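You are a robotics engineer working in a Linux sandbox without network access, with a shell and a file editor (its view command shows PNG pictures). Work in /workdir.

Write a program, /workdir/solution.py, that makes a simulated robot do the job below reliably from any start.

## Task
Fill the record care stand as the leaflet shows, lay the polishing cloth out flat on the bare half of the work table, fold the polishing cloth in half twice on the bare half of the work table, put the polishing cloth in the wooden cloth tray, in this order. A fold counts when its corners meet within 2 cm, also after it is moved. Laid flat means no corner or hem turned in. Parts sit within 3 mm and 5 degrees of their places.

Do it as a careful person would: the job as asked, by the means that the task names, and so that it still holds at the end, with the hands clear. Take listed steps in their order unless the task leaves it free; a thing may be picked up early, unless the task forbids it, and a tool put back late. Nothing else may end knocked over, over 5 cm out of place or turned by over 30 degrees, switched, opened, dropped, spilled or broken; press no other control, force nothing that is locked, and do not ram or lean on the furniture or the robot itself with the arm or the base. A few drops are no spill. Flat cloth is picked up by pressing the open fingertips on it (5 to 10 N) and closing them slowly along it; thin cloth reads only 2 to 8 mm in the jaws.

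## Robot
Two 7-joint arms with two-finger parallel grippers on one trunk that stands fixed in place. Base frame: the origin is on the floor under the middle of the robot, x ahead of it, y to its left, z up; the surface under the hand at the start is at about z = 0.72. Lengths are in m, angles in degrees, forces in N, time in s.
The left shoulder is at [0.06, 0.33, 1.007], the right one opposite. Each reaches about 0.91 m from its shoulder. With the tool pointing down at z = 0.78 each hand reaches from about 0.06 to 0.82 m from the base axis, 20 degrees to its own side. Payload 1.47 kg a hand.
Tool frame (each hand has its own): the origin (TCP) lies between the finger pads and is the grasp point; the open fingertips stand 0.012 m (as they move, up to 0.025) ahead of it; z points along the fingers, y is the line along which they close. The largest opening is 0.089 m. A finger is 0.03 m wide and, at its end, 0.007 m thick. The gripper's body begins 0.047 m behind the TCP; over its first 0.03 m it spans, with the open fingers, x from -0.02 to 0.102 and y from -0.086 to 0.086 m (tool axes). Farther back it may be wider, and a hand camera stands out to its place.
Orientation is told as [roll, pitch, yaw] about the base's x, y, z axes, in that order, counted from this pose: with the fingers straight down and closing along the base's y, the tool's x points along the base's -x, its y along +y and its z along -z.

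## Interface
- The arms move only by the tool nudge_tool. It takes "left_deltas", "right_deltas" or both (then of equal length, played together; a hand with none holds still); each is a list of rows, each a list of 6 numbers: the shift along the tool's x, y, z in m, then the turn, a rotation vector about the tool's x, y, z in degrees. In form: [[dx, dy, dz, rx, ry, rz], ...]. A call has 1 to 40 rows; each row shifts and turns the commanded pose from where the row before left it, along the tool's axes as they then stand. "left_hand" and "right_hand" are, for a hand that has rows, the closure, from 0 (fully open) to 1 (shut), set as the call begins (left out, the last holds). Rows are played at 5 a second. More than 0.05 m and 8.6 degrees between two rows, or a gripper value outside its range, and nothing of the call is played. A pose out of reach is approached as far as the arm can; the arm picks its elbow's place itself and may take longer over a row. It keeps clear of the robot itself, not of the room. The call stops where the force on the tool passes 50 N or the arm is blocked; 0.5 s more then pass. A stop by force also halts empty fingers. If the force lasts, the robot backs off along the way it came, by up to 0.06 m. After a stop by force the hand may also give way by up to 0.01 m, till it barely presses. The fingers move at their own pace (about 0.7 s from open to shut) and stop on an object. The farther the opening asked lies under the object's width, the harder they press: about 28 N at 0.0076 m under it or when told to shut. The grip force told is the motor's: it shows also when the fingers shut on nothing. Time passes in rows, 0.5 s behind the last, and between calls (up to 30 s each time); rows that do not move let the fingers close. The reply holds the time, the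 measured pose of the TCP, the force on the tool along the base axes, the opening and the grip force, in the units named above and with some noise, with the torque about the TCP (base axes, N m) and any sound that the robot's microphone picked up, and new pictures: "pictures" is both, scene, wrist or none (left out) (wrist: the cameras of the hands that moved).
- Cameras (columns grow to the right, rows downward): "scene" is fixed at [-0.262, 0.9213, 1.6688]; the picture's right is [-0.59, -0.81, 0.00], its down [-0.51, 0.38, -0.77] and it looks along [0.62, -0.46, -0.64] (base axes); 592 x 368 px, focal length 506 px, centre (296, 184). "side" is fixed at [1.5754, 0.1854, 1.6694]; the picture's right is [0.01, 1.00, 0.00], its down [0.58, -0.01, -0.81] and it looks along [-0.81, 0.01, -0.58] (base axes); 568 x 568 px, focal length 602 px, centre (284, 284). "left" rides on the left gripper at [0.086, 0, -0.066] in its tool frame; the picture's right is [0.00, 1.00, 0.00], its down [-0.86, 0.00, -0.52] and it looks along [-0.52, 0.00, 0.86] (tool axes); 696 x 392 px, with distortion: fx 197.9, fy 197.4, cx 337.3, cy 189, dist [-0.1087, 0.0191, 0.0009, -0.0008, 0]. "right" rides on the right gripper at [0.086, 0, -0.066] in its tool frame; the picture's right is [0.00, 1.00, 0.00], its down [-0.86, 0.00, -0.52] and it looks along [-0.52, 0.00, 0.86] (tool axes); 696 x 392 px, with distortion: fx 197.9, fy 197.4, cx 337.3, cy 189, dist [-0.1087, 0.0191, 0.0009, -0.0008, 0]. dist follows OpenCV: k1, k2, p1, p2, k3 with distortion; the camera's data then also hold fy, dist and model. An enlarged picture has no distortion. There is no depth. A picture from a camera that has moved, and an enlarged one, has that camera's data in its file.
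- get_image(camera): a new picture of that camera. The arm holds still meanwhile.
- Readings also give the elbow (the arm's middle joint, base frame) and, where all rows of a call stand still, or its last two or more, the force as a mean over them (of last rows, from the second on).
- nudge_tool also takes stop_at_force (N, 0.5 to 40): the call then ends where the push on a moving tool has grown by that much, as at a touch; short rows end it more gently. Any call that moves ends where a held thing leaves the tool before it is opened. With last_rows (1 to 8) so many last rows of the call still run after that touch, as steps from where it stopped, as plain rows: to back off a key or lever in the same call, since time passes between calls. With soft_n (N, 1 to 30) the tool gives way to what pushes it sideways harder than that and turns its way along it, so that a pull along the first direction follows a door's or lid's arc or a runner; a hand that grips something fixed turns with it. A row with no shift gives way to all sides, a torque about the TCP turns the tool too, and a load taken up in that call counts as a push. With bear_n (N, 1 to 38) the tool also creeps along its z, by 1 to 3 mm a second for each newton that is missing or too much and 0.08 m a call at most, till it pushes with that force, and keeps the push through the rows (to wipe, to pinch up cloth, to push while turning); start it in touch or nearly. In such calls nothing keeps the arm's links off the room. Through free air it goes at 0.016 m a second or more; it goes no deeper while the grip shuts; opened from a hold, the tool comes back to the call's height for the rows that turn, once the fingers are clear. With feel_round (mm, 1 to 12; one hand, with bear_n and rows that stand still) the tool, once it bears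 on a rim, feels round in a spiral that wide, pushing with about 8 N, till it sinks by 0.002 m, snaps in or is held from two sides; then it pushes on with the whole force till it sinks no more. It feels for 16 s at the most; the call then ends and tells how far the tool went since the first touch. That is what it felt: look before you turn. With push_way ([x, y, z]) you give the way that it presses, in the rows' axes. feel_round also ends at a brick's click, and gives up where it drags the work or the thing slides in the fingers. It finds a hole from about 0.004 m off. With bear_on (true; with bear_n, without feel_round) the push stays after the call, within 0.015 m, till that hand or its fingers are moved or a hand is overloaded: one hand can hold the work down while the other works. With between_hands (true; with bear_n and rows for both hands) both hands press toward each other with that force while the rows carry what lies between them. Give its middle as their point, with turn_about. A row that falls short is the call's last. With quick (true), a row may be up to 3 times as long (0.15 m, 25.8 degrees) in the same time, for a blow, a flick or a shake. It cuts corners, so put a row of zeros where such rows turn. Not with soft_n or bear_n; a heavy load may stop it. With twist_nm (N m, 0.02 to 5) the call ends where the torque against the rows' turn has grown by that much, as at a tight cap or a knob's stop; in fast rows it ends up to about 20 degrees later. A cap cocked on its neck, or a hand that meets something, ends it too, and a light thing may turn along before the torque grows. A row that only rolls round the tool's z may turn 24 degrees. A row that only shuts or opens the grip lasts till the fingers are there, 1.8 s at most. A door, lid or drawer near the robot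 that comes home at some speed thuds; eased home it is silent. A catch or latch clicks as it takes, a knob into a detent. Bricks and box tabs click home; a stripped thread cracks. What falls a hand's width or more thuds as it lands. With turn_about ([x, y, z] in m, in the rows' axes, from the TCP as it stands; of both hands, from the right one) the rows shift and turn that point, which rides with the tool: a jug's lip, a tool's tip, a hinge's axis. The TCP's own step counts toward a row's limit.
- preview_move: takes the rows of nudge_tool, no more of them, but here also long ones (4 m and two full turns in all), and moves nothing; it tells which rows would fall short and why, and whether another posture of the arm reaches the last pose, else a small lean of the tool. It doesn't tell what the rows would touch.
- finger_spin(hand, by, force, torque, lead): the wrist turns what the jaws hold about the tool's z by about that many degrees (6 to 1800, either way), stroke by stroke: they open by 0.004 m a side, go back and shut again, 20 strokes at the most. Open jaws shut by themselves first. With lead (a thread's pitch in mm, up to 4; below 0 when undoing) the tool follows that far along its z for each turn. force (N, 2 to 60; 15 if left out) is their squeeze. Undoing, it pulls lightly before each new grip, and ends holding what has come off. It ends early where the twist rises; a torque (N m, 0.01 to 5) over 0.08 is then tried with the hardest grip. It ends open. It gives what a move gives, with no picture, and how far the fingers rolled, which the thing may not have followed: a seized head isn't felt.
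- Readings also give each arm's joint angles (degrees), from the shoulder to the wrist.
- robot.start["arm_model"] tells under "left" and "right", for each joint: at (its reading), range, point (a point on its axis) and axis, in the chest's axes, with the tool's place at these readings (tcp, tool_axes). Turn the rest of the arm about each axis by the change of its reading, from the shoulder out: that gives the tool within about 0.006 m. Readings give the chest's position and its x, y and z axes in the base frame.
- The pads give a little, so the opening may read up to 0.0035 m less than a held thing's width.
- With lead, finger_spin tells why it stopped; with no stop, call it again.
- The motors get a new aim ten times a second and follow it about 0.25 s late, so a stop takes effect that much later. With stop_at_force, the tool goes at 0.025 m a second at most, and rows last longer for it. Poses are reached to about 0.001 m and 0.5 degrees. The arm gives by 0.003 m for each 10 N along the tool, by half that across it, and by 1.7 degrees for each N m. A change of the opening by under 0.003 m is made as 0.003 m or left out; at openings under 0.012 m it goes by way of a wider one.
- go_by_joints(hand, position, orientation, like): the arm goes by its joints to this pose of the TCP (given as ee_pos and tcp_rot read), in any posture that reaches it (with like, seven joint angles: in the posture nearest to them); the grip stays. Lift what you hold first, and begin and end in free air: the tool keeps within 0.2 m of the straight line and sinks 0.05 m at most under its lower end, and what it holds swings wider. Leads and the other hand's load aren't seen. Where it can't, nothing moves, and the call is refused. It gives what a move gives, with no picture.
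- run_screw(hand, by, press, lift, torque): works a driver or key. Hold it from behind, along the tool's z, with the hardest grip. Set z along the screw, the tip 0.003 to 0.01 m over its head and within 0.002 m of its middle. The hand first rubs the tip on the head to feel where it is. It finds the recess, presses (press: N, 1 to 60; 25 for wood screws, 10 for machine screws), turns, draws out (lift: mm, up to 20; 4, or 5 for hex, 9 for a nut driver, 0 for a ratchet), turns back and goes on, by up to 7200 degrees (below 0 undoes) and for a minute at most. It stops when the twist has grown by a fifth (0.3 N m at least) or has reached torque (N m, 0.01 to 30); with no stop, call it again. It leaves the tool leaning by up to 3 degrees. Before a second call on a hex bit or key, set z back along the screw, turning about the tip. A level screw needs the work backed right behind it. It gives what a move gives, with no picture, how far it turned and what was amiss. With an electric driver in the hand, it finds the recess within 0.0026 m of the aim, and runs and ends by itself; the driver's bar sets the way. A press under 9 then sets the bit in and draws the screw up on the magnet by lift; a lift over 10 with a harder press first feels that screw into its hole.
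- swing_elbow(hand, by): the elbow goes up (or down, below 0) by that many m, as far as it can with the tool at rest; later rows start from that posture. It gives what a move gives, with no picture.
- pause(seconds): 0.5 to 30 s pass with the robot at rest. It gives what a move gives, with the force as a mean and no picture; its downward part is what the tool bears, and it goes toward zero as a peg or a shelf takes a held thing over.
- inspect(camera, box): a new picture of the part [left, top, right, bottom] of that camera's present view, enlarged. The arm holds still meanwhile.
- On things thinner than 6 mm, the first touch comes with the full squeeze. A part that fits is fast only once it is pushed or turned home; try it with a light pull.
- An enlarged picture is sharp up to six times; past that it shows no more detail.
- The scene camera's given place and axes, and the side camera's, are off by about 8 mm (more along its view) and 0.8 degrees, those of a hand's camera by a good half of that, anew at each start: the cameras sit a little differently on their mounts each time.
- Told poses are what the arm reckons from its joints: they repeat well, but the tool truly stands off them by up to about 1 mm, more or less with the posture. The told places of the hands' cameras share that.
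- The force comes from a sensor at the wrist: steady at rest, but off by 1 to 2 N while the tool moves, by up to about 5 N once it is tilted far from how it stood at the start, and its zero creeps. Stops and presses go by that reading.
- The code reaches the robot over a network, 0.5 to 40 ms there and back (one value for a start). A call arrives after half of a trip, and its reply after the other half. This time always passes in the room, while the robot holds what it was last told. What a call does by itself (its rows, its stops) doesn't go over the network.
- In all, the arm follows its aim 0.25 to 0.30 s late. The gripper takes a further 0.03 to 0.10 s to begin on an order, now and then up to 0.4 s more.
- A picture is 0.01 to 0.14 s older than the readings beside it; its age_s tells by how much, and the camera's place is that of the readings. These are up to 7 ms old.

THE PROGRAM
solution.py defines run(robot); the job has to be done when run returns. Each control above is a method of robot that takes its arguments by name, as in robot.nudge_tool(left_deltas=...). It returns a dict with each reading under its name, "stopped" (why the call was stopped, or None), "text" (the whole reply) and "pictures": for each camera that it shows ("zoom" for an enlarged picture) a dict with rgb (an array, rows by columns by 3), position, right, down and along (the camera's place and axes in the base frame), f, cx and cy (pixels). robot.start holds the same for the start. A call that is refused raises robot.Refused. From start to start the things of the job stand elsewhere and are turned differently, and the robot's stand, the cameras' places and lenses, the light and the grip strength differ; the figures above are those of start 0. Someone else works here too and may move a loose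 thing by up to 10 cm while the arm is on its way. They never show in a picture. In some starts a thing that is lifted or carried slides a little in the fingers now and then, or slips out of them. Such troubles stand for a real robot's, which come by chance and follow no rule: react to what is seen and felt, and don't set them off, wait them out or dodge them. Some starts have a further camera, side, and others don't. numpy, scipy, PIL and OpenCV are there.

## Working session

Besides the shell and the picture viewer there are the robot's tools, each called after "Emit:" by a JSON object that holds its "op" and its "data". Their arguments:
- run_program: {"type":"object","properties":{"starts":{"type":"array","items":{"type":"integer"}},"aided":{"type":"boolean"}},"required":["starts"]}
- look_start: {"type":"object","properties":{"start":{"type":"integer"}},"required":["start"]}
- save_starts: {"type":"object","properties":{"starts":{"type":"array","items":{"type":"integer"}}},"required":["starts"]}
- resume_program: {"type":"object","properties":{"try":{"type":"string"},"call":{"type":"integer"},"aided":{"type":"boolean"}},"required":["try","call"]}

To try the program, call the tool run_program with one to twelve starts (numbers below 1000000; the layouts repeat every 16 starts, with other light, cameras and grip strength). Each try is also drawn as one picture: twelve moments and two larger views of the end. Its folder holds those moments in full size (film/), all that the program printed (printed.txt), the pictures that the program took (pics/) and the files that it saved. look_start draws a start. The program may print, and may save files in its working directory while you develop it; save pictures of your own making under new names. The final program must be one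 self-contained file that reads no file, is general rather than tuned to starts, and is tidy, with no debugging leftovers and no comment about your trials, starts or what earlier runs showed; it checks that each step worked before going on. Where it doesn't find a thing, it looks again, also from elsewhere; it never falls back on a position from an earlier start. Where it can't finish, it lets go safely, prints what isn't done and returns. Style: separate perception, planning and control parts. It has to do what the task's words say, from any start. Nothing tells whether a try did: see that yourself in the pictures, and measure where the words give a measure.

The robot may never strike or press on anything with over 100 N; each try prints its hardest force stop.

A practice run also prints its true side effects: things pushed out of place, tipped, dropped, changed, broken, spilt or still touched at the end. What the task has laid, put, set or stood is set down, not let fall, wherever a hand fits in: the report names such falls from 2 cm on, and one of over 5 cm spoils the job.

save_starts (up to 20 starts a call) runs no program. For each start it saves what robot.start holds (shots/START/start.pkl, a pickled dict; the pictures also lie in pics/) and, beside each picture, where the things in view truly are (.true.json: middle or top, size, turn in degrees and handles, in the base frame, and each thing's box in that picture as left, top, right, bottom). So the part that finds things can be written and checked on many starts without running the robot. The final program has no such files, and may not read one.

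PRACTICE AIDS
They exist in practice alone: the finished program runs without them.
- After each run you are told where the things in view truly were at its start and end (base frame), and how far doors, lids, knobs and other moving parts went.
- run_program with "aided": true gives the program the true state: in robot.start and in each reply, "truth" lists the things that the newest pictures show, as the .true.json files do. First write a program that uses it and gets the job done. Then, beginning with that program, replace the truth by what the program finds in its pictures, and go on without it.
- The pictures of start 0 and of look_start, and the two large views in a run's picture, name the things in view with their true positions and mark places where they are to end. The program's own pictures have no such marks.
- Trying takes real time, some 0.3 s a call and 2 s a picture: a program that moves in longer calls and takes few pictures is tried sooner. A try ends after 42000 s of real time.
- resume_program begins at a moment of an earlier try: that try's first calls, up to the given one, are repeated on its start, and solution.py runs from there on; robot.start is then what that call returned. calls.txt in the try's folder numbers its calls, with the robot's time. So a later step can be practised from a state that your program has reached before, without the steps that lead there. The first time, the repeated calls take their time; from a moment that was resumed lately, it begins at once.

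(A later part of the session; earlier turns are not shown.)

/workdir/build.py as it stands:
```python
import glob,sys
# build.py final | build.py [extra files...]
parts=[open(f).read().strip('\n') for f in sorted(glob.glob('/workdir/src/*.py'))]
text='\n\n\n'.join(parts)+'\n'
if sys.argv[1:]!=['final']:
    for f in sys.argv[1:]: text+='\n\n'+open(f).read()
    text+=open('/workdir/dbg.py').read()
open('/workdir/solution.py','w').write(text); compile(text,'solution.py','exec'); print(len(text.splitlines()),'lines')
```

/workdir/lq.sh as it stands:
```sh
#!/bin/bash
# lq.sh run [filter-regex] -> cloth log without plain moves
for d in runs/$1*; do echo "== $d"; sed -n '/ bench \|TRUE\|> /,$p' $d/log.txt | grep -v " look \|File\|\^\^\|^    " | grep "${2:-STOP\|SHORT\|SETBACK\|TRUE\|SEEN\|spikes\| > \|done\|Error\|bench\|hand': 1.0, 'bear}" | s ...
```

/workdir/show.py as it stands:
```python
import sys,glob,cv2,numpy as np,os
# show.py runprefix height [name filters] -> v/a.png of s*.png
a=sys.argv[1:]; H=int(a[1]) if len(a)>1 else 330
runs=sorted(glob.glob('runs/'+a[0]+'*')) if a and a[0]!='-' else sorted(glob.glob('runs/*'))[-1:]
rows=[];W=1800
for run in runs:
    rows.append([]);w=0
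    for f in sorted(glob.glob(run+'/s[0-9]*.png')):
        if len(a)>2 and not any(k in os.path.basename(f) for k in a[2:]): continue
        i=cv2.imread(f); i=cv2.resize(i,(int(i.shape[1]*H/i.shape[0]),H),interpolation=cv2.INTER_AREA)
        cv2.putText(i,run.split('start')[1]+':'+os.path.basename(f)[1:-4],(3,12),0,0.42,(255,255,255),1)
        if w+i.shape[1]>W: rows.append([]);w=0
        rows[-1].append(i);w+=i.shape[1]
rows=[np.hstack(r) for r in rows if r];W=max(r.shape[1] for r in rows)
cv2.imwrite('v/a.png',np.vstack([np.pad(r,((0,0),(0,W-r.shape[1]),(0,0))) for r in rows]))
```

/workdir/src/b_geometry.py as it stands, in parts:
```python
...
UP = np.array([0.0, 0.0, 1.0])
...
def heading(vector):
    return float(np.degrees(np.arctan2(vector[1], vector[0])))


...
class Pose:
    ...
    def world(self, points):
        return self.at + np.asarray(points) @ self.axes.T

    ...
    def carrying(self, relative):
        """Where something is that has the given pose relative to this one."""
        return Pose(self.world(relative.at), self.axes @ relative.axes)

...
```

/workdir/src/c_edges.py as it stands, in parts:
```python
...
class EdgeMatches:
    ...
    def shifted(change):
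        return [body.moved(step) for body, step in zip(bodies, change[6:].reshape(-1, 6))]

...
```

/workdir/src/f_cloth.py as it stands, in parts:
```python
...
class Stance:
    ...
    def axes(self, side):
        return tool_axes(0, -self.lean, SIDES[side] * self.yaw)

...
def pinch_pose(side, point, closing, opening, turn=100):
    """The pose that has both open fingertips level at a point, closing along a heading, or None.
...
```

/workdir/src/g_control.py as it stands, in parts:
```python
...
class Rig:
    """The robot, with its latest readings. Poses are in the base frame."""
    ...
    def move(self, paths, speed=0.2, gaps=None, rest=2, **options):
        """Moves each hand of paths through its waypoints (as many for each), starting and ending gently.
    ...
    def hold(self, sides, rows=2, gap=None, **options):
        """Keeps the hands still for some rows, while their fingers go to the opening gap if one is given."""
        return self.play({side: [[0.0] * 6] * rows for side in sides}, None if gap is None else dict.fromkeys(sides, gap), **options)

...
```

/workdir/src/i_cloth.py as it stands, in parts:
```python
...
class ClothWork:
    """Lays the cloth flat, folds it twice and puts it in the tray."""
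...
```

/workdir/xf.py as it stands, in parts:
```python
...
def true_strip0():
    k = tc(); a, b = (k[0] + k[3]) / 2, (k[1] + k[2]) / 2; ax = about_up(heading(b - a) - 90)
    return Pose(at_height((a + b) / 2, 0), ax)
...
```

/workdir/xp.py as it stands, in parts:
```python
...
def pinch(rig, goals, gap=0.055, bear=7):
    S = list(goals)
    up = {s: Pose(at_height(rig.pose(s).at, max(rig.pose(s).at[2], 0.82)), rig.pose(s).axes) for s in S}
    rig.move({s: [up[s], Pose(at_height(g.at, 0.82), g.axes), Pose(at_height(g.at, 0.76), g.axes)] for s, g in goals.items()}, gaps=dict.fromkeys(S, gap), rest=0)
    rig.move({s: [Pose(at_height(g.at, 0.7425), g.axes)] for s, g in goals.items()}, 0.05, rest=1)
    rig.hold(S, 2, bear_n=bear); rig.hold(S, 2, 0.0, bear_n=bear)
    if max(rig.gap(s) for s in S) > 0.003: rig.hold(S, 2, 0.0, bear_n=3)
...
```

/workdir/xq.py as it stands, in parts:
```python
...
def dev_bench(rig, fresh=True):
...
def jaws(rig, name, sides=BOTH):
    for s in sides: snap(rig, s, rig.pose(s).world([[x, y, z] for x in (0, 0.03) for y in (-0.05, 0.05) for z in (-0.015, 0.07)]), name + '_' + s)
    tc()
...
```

Emit:
{"op": "resume_program", "data": {"try": "045_start8", "call": 102, "aided": true}}

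```text
start 8: the program ran to its end; ended at 255 s after 22 calls; force stops 0; side effects: none; picture: runs/053_start8/film.png
truly, at the start (base frame, m): record wash bottle middle [0.53, 0.565, 0.8], turned -90.0 degrees; stylus fluid vial middle [0.45, 0.385, 0.78], turned -90.0 degrees; record weight middle [0.525, 0.48, 0.766], turned -90.0 degrees; single adaptor middle [0.448, 0.446, 0.754], turned -90.0 degrees; velvet record brush middle [0.447, 0.546, 0.763], turned -86.0 degrees; bubble level middle [0.52, 0.395, 0.757], turned -90.0 degrees; polishing cloth middle [0.554, 0.185, 0.742], its own corners [[0.574, 0.163, 0.721], [0.636, 0.118, 0.725], [0.55, 0.224, 0.721], [0.448, 0.206, 0.721]], 21% lying open; bare half of the work table top [0.65, 0.41, 0.72], turned -90.0 degrees; tray top [0.509, -0.18, 0.725], turned -92.0 degrees; wooden cloth tray middle [0.509, -0.18, 0.731], turned -92.0 degrees; cream care board middle [0.565, 0.48, 0.734], turned -90.0 degrees
truly, at the end (base frame, m): record wash bottle middle [0.53, 0.565, 0.8], turned -90.0 degrees; stylus fluid vial middle [0.45, 0.385, 0.78], turned -90.0 degrees; record weight middle [0.525, 0.48, 0.766], turned -90.0 degrees; single adaptor middle [0.448, 0.446, 0.754], turned -90.0 degrees; velvet record brush middle [0.447, 0.546, 0.763], turned -86.0 degrees; bubble level middle [0.52, 0.395, 0.757], turned -90.0 degrees; polishing cloth middle [0.448, 0.119, 0.729], its own corners [[0.401, 0.202, 0.722], [0.388, 0.168, 0.721], [0.442, 0.138, 0.72], [0.343, 0.127, 0.696]], 26% lying open; bare half of the work table top [0.65, 0.41, 0.72], turned -90.0 degrees; tray top [0.509, -0.18, 0.725], turned -92.0 degrees; wooden cloth tray middle [0.509, -0.18, 0.731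], turned -92.0 degrees; cream care board middle [0.565, 0.48, 0.734], turned -90.0 degrees; pin badge middle [0.748, -0.259, 0.727], turned -97.0 degrees
truly, parts that move: badge die slide slides from 0 (shut) to 100 (open) mm: 0 at the start, 0 to 0 on the way, 0 at the end; badge press plunger slides from 0 (shut) to 31 (open) mm: -0 at the start, -0 to -0 on the way, -0 at the end
```

Emit:
{"op": "resume_program", "data": {"try": "045_start8", "call": 102, "aided": true}}

```text
start 8: the program ran to its end; ended at 259 s after 23 calls; force stops 0; side effects: none; picture: runs/054_start8/film.png
truly, at the start (base frame, m): record wash bottle middle [0.53, 0.565, 0.8], turned -90.0 degrees; stylus fluid vial middle [0.45, 0.385, 0.78], turned -90.0 degrees; record weight middle [0.525, 0.48, 0.766], turned -90.0 degrees; single adaptor middle [0.448, 0.446, 0.754], turned -90.0 degrees; velvet record brush middle [0.447, 0.546, 0.763], turned -86.0 degrees; bubble level middle [0.52, 0.395, 0.757], turned -90.0 degrees; polishing cloth middle [0.554, 0.185, 0.742], its own corners [[0.574, 0.163, 0.721], [0.636, 0.118, 0.725], [0.55, 0.224, 0.721], [0.448, 0.206, 0.721]], 21% lying open; bare half of the work table top [0.65, 0.41, 0.72], turned -90.0 degrees; tray top [0.509, -0.18, 0.725], turned -92.0 degrees; wooden cloth tray middle [0.509, -0.18, 0.731], turned -92.0 degrees; cream care board middle [0.565, 0.48, 0.734], turned -90.0 degrees
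truly, at the end (base frame, m): record wash bottle middle [0.53, 0.565, 0.8], turned -90.0 degrees; stylus fluid vial middle [0.45, 0.385, 0.78], turned -90.0 degrees; record weight middle [0.525, 0.48, 0.766], turned -90.0 degrees; single adaptor middle [0.448, 0.446, 0.754], turned -90.0 degrees; velvet record brush middle [0.447, 0.546, 0.763], turned -86.0 degrees; bubble level middle [0.52, 0.395, 0.757], turned -90.0 degrees; polishing cloth middle [0.471, 0.108, 0.724], its own corners [[0.405, 0.181, 0.727], [0.407, 0.184, 0.721], [0.414, 0.206, 0.721], [0.403, 0.177, 0.723]], 27% lying open; bare half of the work table top [0.65, 0.41, 0.72], turned -90.0 degrees; tray top [0.509, -0.18, 0.725], turned -92.0 degrees; wooden cloth tray middle [0.509, -0.18, 0.731], turned -92.0 degrees; cream care board middle [0.565, 0.48, 0.734], turned -90.0 degrees; pin badge middle [0.748, -0.259, 0.727], turned -97.0 degrees; badge die slide middle [0.909, -0.09, 0.742], slid to 0.0 (shut 0.0, open 0.1)
truly, parts that move: badge die slide slides from 0 (shut) to 100 (open) mm: 0 at the start, 0 to 0 on the way, 0 at the end; badge press plunger slides from 0 (shut) to 31 (open) mm: -0 at the start, -0 to -0 on the way, -0 at the end
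```

```bash
cd /workdir && ./lq.sh 05[34] "STOP\|SHORT\|SETBACK\|TRUE\|SEEN\|MEET\|done\|Error\|LEVEL"; python show.py 05[34] 300
```

```text
== runs/053_start8
215.6 TRUE [[20, -155, 6], [19, 158, 2], [18, 159, 1], [18, -155, 1]] open 0.51 top 6 sides [ 5.4 313 1.7 314 ]
225.8 LEVEL l -41 gap 46.3
227.0 LEVEL l -70 gap 37.2
228.1 LEVEL l -10 gap 26.7
230.4 LEVEL l 110 gap 22.4
232.1 LEVEL l 29 gap 2.0
232.1 TRUE [[21, -137, 6], [22, 139, 2], [22, 153, 1], [22, -150, 9]] open 0.46 top 25 sides [ 13.4 276 14 303.1]
234.9 TRUE [[34, -13, 10], [39, 10, 8], [84, 91, 1], [77, -79, 9]] open 0.18 top 172 sides [ 78.8 23.6 92.9 170.3]
234.9 MEET 170 reach [[160.2, 159.7, 179.8, 168.5])]
239.5 TRUE [[-63, 38, 14], [-55, 33, 12], [56, -21, 1], [-42, -83, -65]] open 0.15 top 174 sides [146 9.6 123.9 133.4]
239.5 MEET 146 reach [[161.6, 160.4, 185.1, 230.3])]
243.7 TRUE [[31, 55, 2], [18, 21, 1], [72, -9, 0], [-23, -23, -25]] open 0.26 top 41 sides [98.6 36.4 61.8 99.2]
243.7 MEET 99 reach [[163.3, 160.4, 100.2, 195.1])]
251.5 SEEN fold2 area 0.25 [ 91.5 -20.2] -8.1 sides [-29.4 -1.4 -12 -1.8] [ 6.7 21.4 19 9.6]
251.5 TRUE [[31, 55, 2], [18, 21, 1], [72, -9, 0], [-27, -20, -24]] open 0.26 top 41 sides [ 98.3 36.4 61.8 102.5]
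251.5 MEET 102
254.7 done real 294
== runs/054_start8
215.6 TRUE [[20, -155, 6], [19, 158, 2], [18, 159, 1], [18, -155, 1]] open 0.51 top 6 sides [ 5.4 313 1.7 314 ]
225.8 LEVEL l 70 gap 46.3
227.0 LEVEL l -31 gap 46.8
228.1 LEVEL l 40 gap 37.7
229.3 LEVEL l -50 gap 27.2
230.4 LEVEL l -10 gap 19.6
236.4 LEVEL l 30 gap 3.2
236.4 TRUE [[13, -134, 6], [11, 134, 2], [9, 138, 1], [12, -135, 2]] open 0.44 top 32 sides [ 4.2 268 4.6 273 ]
239.2 TRUE [[12, -14, 21], [38, 13, 16], [24, -10, 16], [24, -14, 15]] open 0.09 top 171 sides [13.4 37.8 26.9 4.1]
239.2 MEET 38 reach [[147.5, 143.6, 147.4, 148.7])]
243.8 TRUE [[-54, 36, 27], [-23, 5, 20], [-46, 22, 21], [-57, 24, 21]] open 0.09 top 176 sides [13.7 44.4 28.6 11.2]
243.8 MEET 44 reach [[149.2, 145.4, 148.7, 150.2])]
248.0 TRUE [[36, 34, 6], [37, 37, 1], [45, 59, 1], [33, 30, 4]] open 0.26 top 30 sides [ 5.4 5.9 23.4 31.5]
248.0 MEET 32 reach [[149 , 149.5, 154 , 150.1])]
255.8 SEEN fold2 area 0.27 [101.6 -37.3] -12.7 sides [ -4.9 -21.9 -5.4 -3.3] [1 2.3 3.7 2.4]
255.8 TRUE [[35, 34, 7], [37, 37, 1], [44, 59, 1], [33, 30, 3]] open 0.27 top 25 sides [ 6 7 23.1 31.1]
255.8 MEET 31
259.0 done real 416
```

View /workdir/v/a.png

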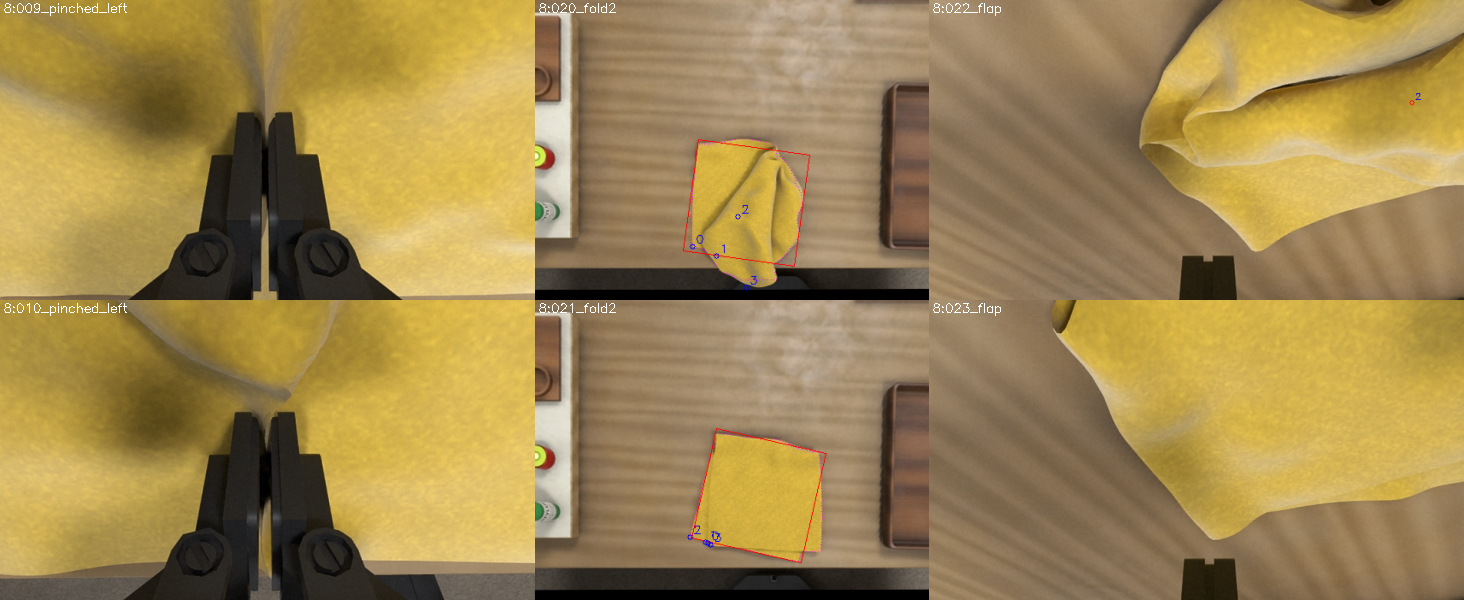

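```bash
cd /workdir
cat > e1.py <<'EOF'
def run(robot):
    global PINCH_FORCE
    rig = Rig(robot); b = dev_bench(rig, False)
    c = ClothWork(rig, b)
    for y, PINCH_FORCE in ((0, 20), (0.0875, 15), (-0.0875, 20)):
        hem = true_strip0()
        pose = pinch_pose("left", b.frame.world(hem.world([0.078, y, 0])), heading(b.frame.carrying(hem).axes[:, 1]), 0.046, 170)
        b.pinch({'left': pose}, 0.046); jaws(rig, 'pinched', ['left'])
        rig.hold(['left'], 4, 0.046, bear_n=7); b.holding.clear(); jaws(rig, 'open', ['left'])
        b.move({'left': [rig.pose('left').shifted(UP * 0.04)]}, 0.15); jaws(rig, 'up', ['left'])
EOF
python build.py xp.py xq.py xf.py e1.py
```

```text
2045 lines
```

Emit:
{"op": "resume_program", "data": {"try": "045_start8", "call": 102, "aided": true}}

```text
start 8: the program ran to its end; ended at 273 s after 43 calls; force stops 0; side effects: none; picture: runs/055_start8/film.png
truly, at the start (base frame, m): record wash bottle middle [0.53, 0.565, 0.8], turned -90.0 degrees; stylus fluid vial middle [0.45, 0.385, 0.78], turned -90.0 degrees; record weight middle [0.525, 0.48, 0.766], turned -90.0 degrees; single adaptor middle [0.448, 0.446, 0.754], turned -90.0 degrees; velvet record brush middle [0.447, 0.546, 0.763], turned -86.0 degrees; bubble level middle [0.52, 0.395, 0.757], turned -90.0 degrees; polishing cloth middle [0.554, 0.185, 0.742], its own corners [[0.574, 0.163, 0.721], [0.636, 0.118, 0.725], [0.55, 0.224, 0.721], [0.448, 0.206, 0.721]], 21% lying open; bare half of the work table top [0.65, 0.41, 0.72], turned -90.0 degrees; tray top [0.509, -0.18, 0.725], turned -92.0 degrees; wooden cloth tray middle [0.509, -0.18, 0.731], turned -92.0 degrees; cream care board middle [0.565, 0.48, 0.734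], turned -90.0 degrees
truly, at the end (base frame, m): record wash bottle middle [0.53, 0.565, 0.8], turned -90.0 degrees; stylus fluid vial middle [0.45, 0.385, 0.78], turned -90.0 degrees; record weight middle [0.525, 0.48, 0.766], turned -90.0 degrees; single adaptor middle [0.448, 0.446, 0.754], turned -90.0 degrees; velvet record brush middle [0.447, 0.546, 0.763], turned -86.0 degrees; bubble level middle [0.52, 0.395, 0.757], turned -90.0 degrees; polishing cloth middle [0.472, 0.149, 0.723], its own corners [[0.398, 0.007, 0.726], [0.407, 0.297, 0.722], [0.406, 0.298, 0.721], [0.39, 0.01, 0.723]], 46% lying open; bare half of the work table top [0.65, 0.41, 0.72], turned -90.0 degrees; tray top [0.509, -0.18, 0.725], turned -92.0 degrees; wooden cloth tray middle [0.509, -0.18, 0.731], turned -92.0 degrees; pin badge middle [0.748, -0.259, 0.727], turned -97.0 degrees; cream care board middle [0.565, 0.48, 0.734], turned -90.0 degrees
```

```bash
cd /workdir && ./lq.sh 055 "STOP\|SHORT\|SETBACK\|TRUE\|SEEN\|MEET\|done\|Error\|LEVEL"; python show.py 055 240
```

```text
== runs/055_start8
215.6 TRUE [[20, -155, 6], [19, 158, 2], [18, 159, 1], [18, -155, 1]] open 0.51 top 6 sides [ 5.4 313 1.7 314 ]
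225.8 LEVEL l 149 gap 47.6
227.5 LEVEL l 160 gap 46.8
228.6 LEVEL l 120 gap 46.8
229.8 LEVEL l 80 gap 38.8
230.9 LEVEL l -10 gap 30.4
232.3 LEVEL l -21 gap 21.6
233.4 LEVEL l -150 gap 4.1
233.4 TRUE [[24, -137, 7], [33, 140, 2], [32, 143, 1], [22, -138, 2]] open 0.43 top 29 sides [ 5.5 277.2 3.3 281.2]
235.2 TRUE [[22, -147, 6], [33, 163, 2], [32, 166, 1], [20, -148, 1]] open 0.49 top 16 sides [ 5.5 310.3 3.3 314.3]
237.0 TRUE [[22, -148, 6], [34, 163, 2], [32, 166, 1], [20, -148, 1]] open 0.49 top 17 sides [ 5.4 311.3 3.7 314.3]
237.0 TRUE [[22, -148, 6], [34, 163, 2], [32, 166, 1], [20, -148, 1]] open 0.49 top 17 sides [ 5.4 311.3 3.7 314.3]
243.1 LEVEL l -12 gap 46.8
244.4 LEVEL l 28 gap 37.7
245.6 LEVEL l 86 gap 28.8
246.7 LEVEL l -23 gap 19.6
247.9 LEVEL l 16 gap 2.0
247.9 TRUE [[23, -135, 6], [63, 163, 2], [59, 167, 1], [21, -136, 2]] open 0.45 top 29 sides [ 4.6 300.8 5.7 305.5]
249.7 TRUE [[22, -141, 6], [36, 158, 1], [34, 158, 1], [20, -141, 2]] open 0.48 top 15 sides [ 4.5 299.4 2 299.4]
251.5 TRUE [[22, -141, 6], [35, 159, 1], [34, 158, 1], [20, -141, 2]] open 0.48 top 15 sides [ 4.5 300.4 1.4 299.4]
251.5 TRUE [[22, -141, 6], [35, 159, 1], [34, 158, 1], [20, -141, 2]] open 0.48 top 15 sides [ 4.5 300.4 1.4 299.4]
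257.9 LEVEL l 208 gap 47.6
259.1 LEVEL l 204 gap 47.6
260.3 LEVEL l 105 gap 48.0
261.4 LEVEL l 135 gap 39.2
262.6 LEVEL l 49 gap 30.8
263.7 LEVEL l 16 gap 22.0
269.6 LEVEL l -149 gap 4.8
269.6 TRUE [[58, -147, 7], [36, 149, 2], [35, 151, 1], [42, -140, 3]] open 0.43 top 30 sides [ 17.9 296.8 2.4 291.1]
271.5 TRUE [[31, -138, 7], [36, 150, 2], [35, 151, 1], [23, -136, 4]] open 0.45 top 20 sides [ 8.8 288.1 1.7 287.3]
273.3 TRUE [[28, -140, 6], [36, 150, 2], [35, 151, 1], [20, -137, 3]] open 0.46 top 19 sides [ 9.1 290.2 1.7 288.5]
273.3 done real 528
```

View /workdir/v/a.png

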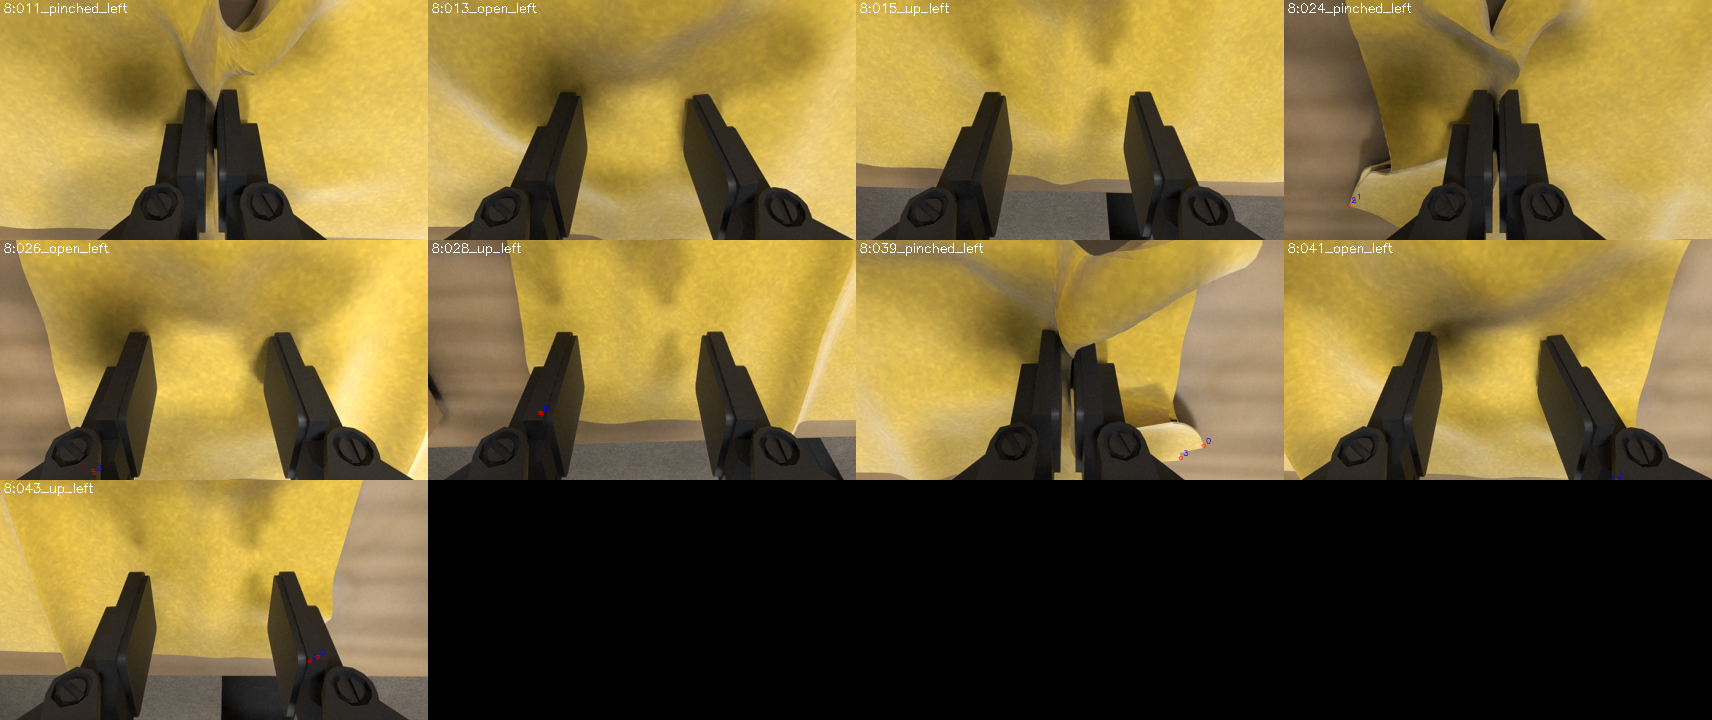

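```bash
cd /workdir && wc -l src/*.py *.py && cat src/f_cloth.py
```

```text
    14 src/a_head.py
   204 src/b_geometry.py
   121 src/b_things.py
   334 src/c_edges.py
   116 src/d_cloth.py
   128 src/e_plan.py
   130 src/f_cloth.py
   104 src/g_control.py
   300 src/h_stand.py
   308 src/i_cloth.py
     5 src/z_run.py
     8 build.py
    33 cal_test.py
    18 col.py
    33 colstat.py
    67 dbg.py
   109 dev.py
    75 dims.py
    10 e1.py
    55 e_flat.py
    25 kin.py
    17 last.py
    39 lib.py
    12 mont.py
    18 ortho.py
    15 show.py
  2045 solution.py
     9 summ.py
    12 t.py
     4 t2.py
    48 xf.py
    67 xp.py
    62 xq.py
  4545 total
# ======================================================================================
# Planning: where to pinch the cloth and how to lead it
# ======================================================================================

HALF = CLOTH_SIDE / 2
AHEAD, LEFTWARD = np.eye(3)[:2]
CORNERS = np.array([[-1, -1, 0], [1, -1, 0], [1, 1, 0], [-1, 1, 0]], float)
HEM_INSET = 0.052
SIDE_INSET = 0.028
CREASE_OPENING = 0.046
PINCH_FORCE = 10


@dataclass
class Stance:
    """How a hand stands over the bench: its yaw, counted outward, and how far its wrist leans to its camera's side."""
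    yaw: float
    lean: float = 0.0

    def axes(self, side):
        return tool_axes(0, -self.lean, SIDES[side] * self.yaw)

    @property
    def rise(self):
        """How far the lean keeps the middle of the fingertips off the table."""
        return 0.015 * np.sin(np.radians(self.lean))


# Hands that work side by side close along the bench's x. To come close they turn their cameras out and lean apart.
WIDE, CLOSE = Stance(90), Stance(270, 15)


def fingertips(pose, gap=0.0):
    return pose.at + fingertip_reach(gap) * pose.axes[:, 2]


def tip_pose(side, tip, axes):
    """The pose of the tool that has its shut fingertips at tip, leaning as much as the arm needs."""
    for _ in range(2):
        axes = within_reach(side, Pose(tip - fingertip_reach(0.0) * axes[:, 2], axes)).axes
    return Pose(tip - fingertip_reach(0.0) * axes[:, 2], axes)


def pinch_pose(side, point, closing, opening, turn=100):
    """The pose that has both open fingertips level at a point, closing along a heading, or None.
    Of the two ways round, it takes the one whose wrist is turned nearest to turn."""
    for lean in (0, *np.outer(np.arange(2, 21, 2), (-1, 1)).ravel()):
        poses = []
        for yaw in (closing - 90, closing + 90):
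            axes = tool_axes(0, lean, yaw)
            tip = point + UP * 0.015 * np.sin(np.radians(abs(lean)))
            poses.append(Pose(tip - fingertip_reach(opening) * axes[:, 2], axes))
        poses = [pose for pose in poses if reachable(side, pose) and reachable(side, pose.shifted(UP * 0.05))]
        if poses:
            return min(poses, key=lambda pose: abs(wrist_turn(side, pose) - turn))
    return None


def upright(side, pose, tip):
    """Axes with the fingers straight down and as near to the pose's yaw as the wrist allows at tip."""
    turn = wrist_turn(side, pose) + SIDES[side] * wrapped(heading(pose.at - SHOULDERS[side]) - heading(tip - SHOULDERS[side]))
    return tool_axes(0, 0, yaw_for(side, tip, np.clip(turn, 15, 212)))


def side_gaps(outline, oblong, size, corner_margin=0.02):
    """For the near, right, far and left side of an oblong, how far points along it lie outside the outline."""
    corners = oblong.world(CORNERS * [*size, 0] / 2)
    gaps = []
    for a, b in zip(np.roll(corners, 1, axis=0), corners):
        gaps.append(outline.gap(np.linspace(a + corner_margin * unit(b - a), b - corner_margin * unit(b - a), 40)))
    return np.array(gaps)


def open_hem(outline, facing):
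    """A hem that lies open from corner to corner and faces about along a heading: its middle as a frame
    with x inward, and its length. None if there is no such hem."""
    corners = [point for point, _, angle in outline.spikes() if 60 < angle < 125]
    for a, b in itertools.permutations(corners, 2):
        hem, length = Pose((a + b) / 2, about_up(heading(b - a) - 90)), apart(a, b)
        if not 0.28 < length < 0.33 or abs(wrapped(heading(-hem.axes[:, 0]) - facing)) > 30:
            continue
        inside = [[x, y * (length / 2 - SIDE_INSET), 0] for x in (0.03, 0.06, 0.09) for y in (-1, 0, 1)]
        if np.abs(outline.gap(np.linspace(a, b, 30))).max() < 0.016 and outline.gap(hem.world(inside)).max() < -0.012:
            return hem, length
    return None


def paired_pinches(frame, line, length, stance=WIDE):
    """Poses for both hands that pinch across a line near its ends, or None. line is its middle, with y along it."""
    ends = sorted(line.world([[0, sign * (length / 2 - SIDE_INSET), 0] for sign in (1, -1)]), key=lambda end: -end[1])
    closing = heading(frame.carrying(line).axes[:, 0])
    poses = {side: pinch_pose(side, frame.world(end), closing, CREASE_OPENING) for side, end in zip(SIDES, ends)}
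    if stance is CLOSE:
        for side, end in zip(SIDES, ends):
            axes = about_up(closing) @ stance.axes(side)
            poses[side] = Pose(frame.world(end + UP * stance.rise) - fingertip_reach(CREASE_OPENING) * axes[:, 2], axes)
    return poses if all(poses.values()) and min(end[0] for end in ends) > 0.042 else None


def hem_pinches(frame, outline, facing):
    found = open_hem(outline, facing)
    return found and paired_pinches(frame, found[0].carrying(Pose([HEM_INSET, 0, 0])), found[1])


def is_flat(outline, square):
    sides, corners = side_gaps(outline, square, (CLOTH_SIDE, CLOTH_SIDE)), outline.gap(square.world(CORNERS * HALF))
    return sides.max() < 0.006 and sides.min() > -0.009 and corners.max() < 0.008


def spike_pinch(side, frame, point, closing, opening):
    """A pose for pinching at a point of the frame, closing as near to a heading as the arm can, or None."""
    for turn in (0, 15, -15, 30, -30, 45, -45, 60, -60, 75, -75, 90):
        pose = pinch_pose(side, frame.world(point), heading(frame.axes[:, 0]) + closing + turn, opening)
        if pose is not None:
            return pose
    return None


def side_spike(outline, held):
    """The place on the outline that is most likely at or near a corner next to the held one, and the way inward."""
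    spikes = [(point, inward, angle) for point, inward, angle in outline.spikes()
              if 0.22 < apart(point, held) < 0.35 and point[0] > 0.015]
    if spikes:
        return min(spikes, key=lambda spike: abs(apart(spike[0], held) - 0.28) + 0.0005 * spike[2])[:2]
    away = np.linalg.norm((outline.points - held)[:, :2], axis=1)
    ring = np.flatnonzero((np.abs(away - min(0.3, away.max())) < 0.003) & (outline.points[:, 0] > 0.015))
    if len(ring) == 0:
        return None
    farthest = ring[outline.points[ring, 0].argmax()]
    return outline.points[farthest], -outline.normals[farthest]
```

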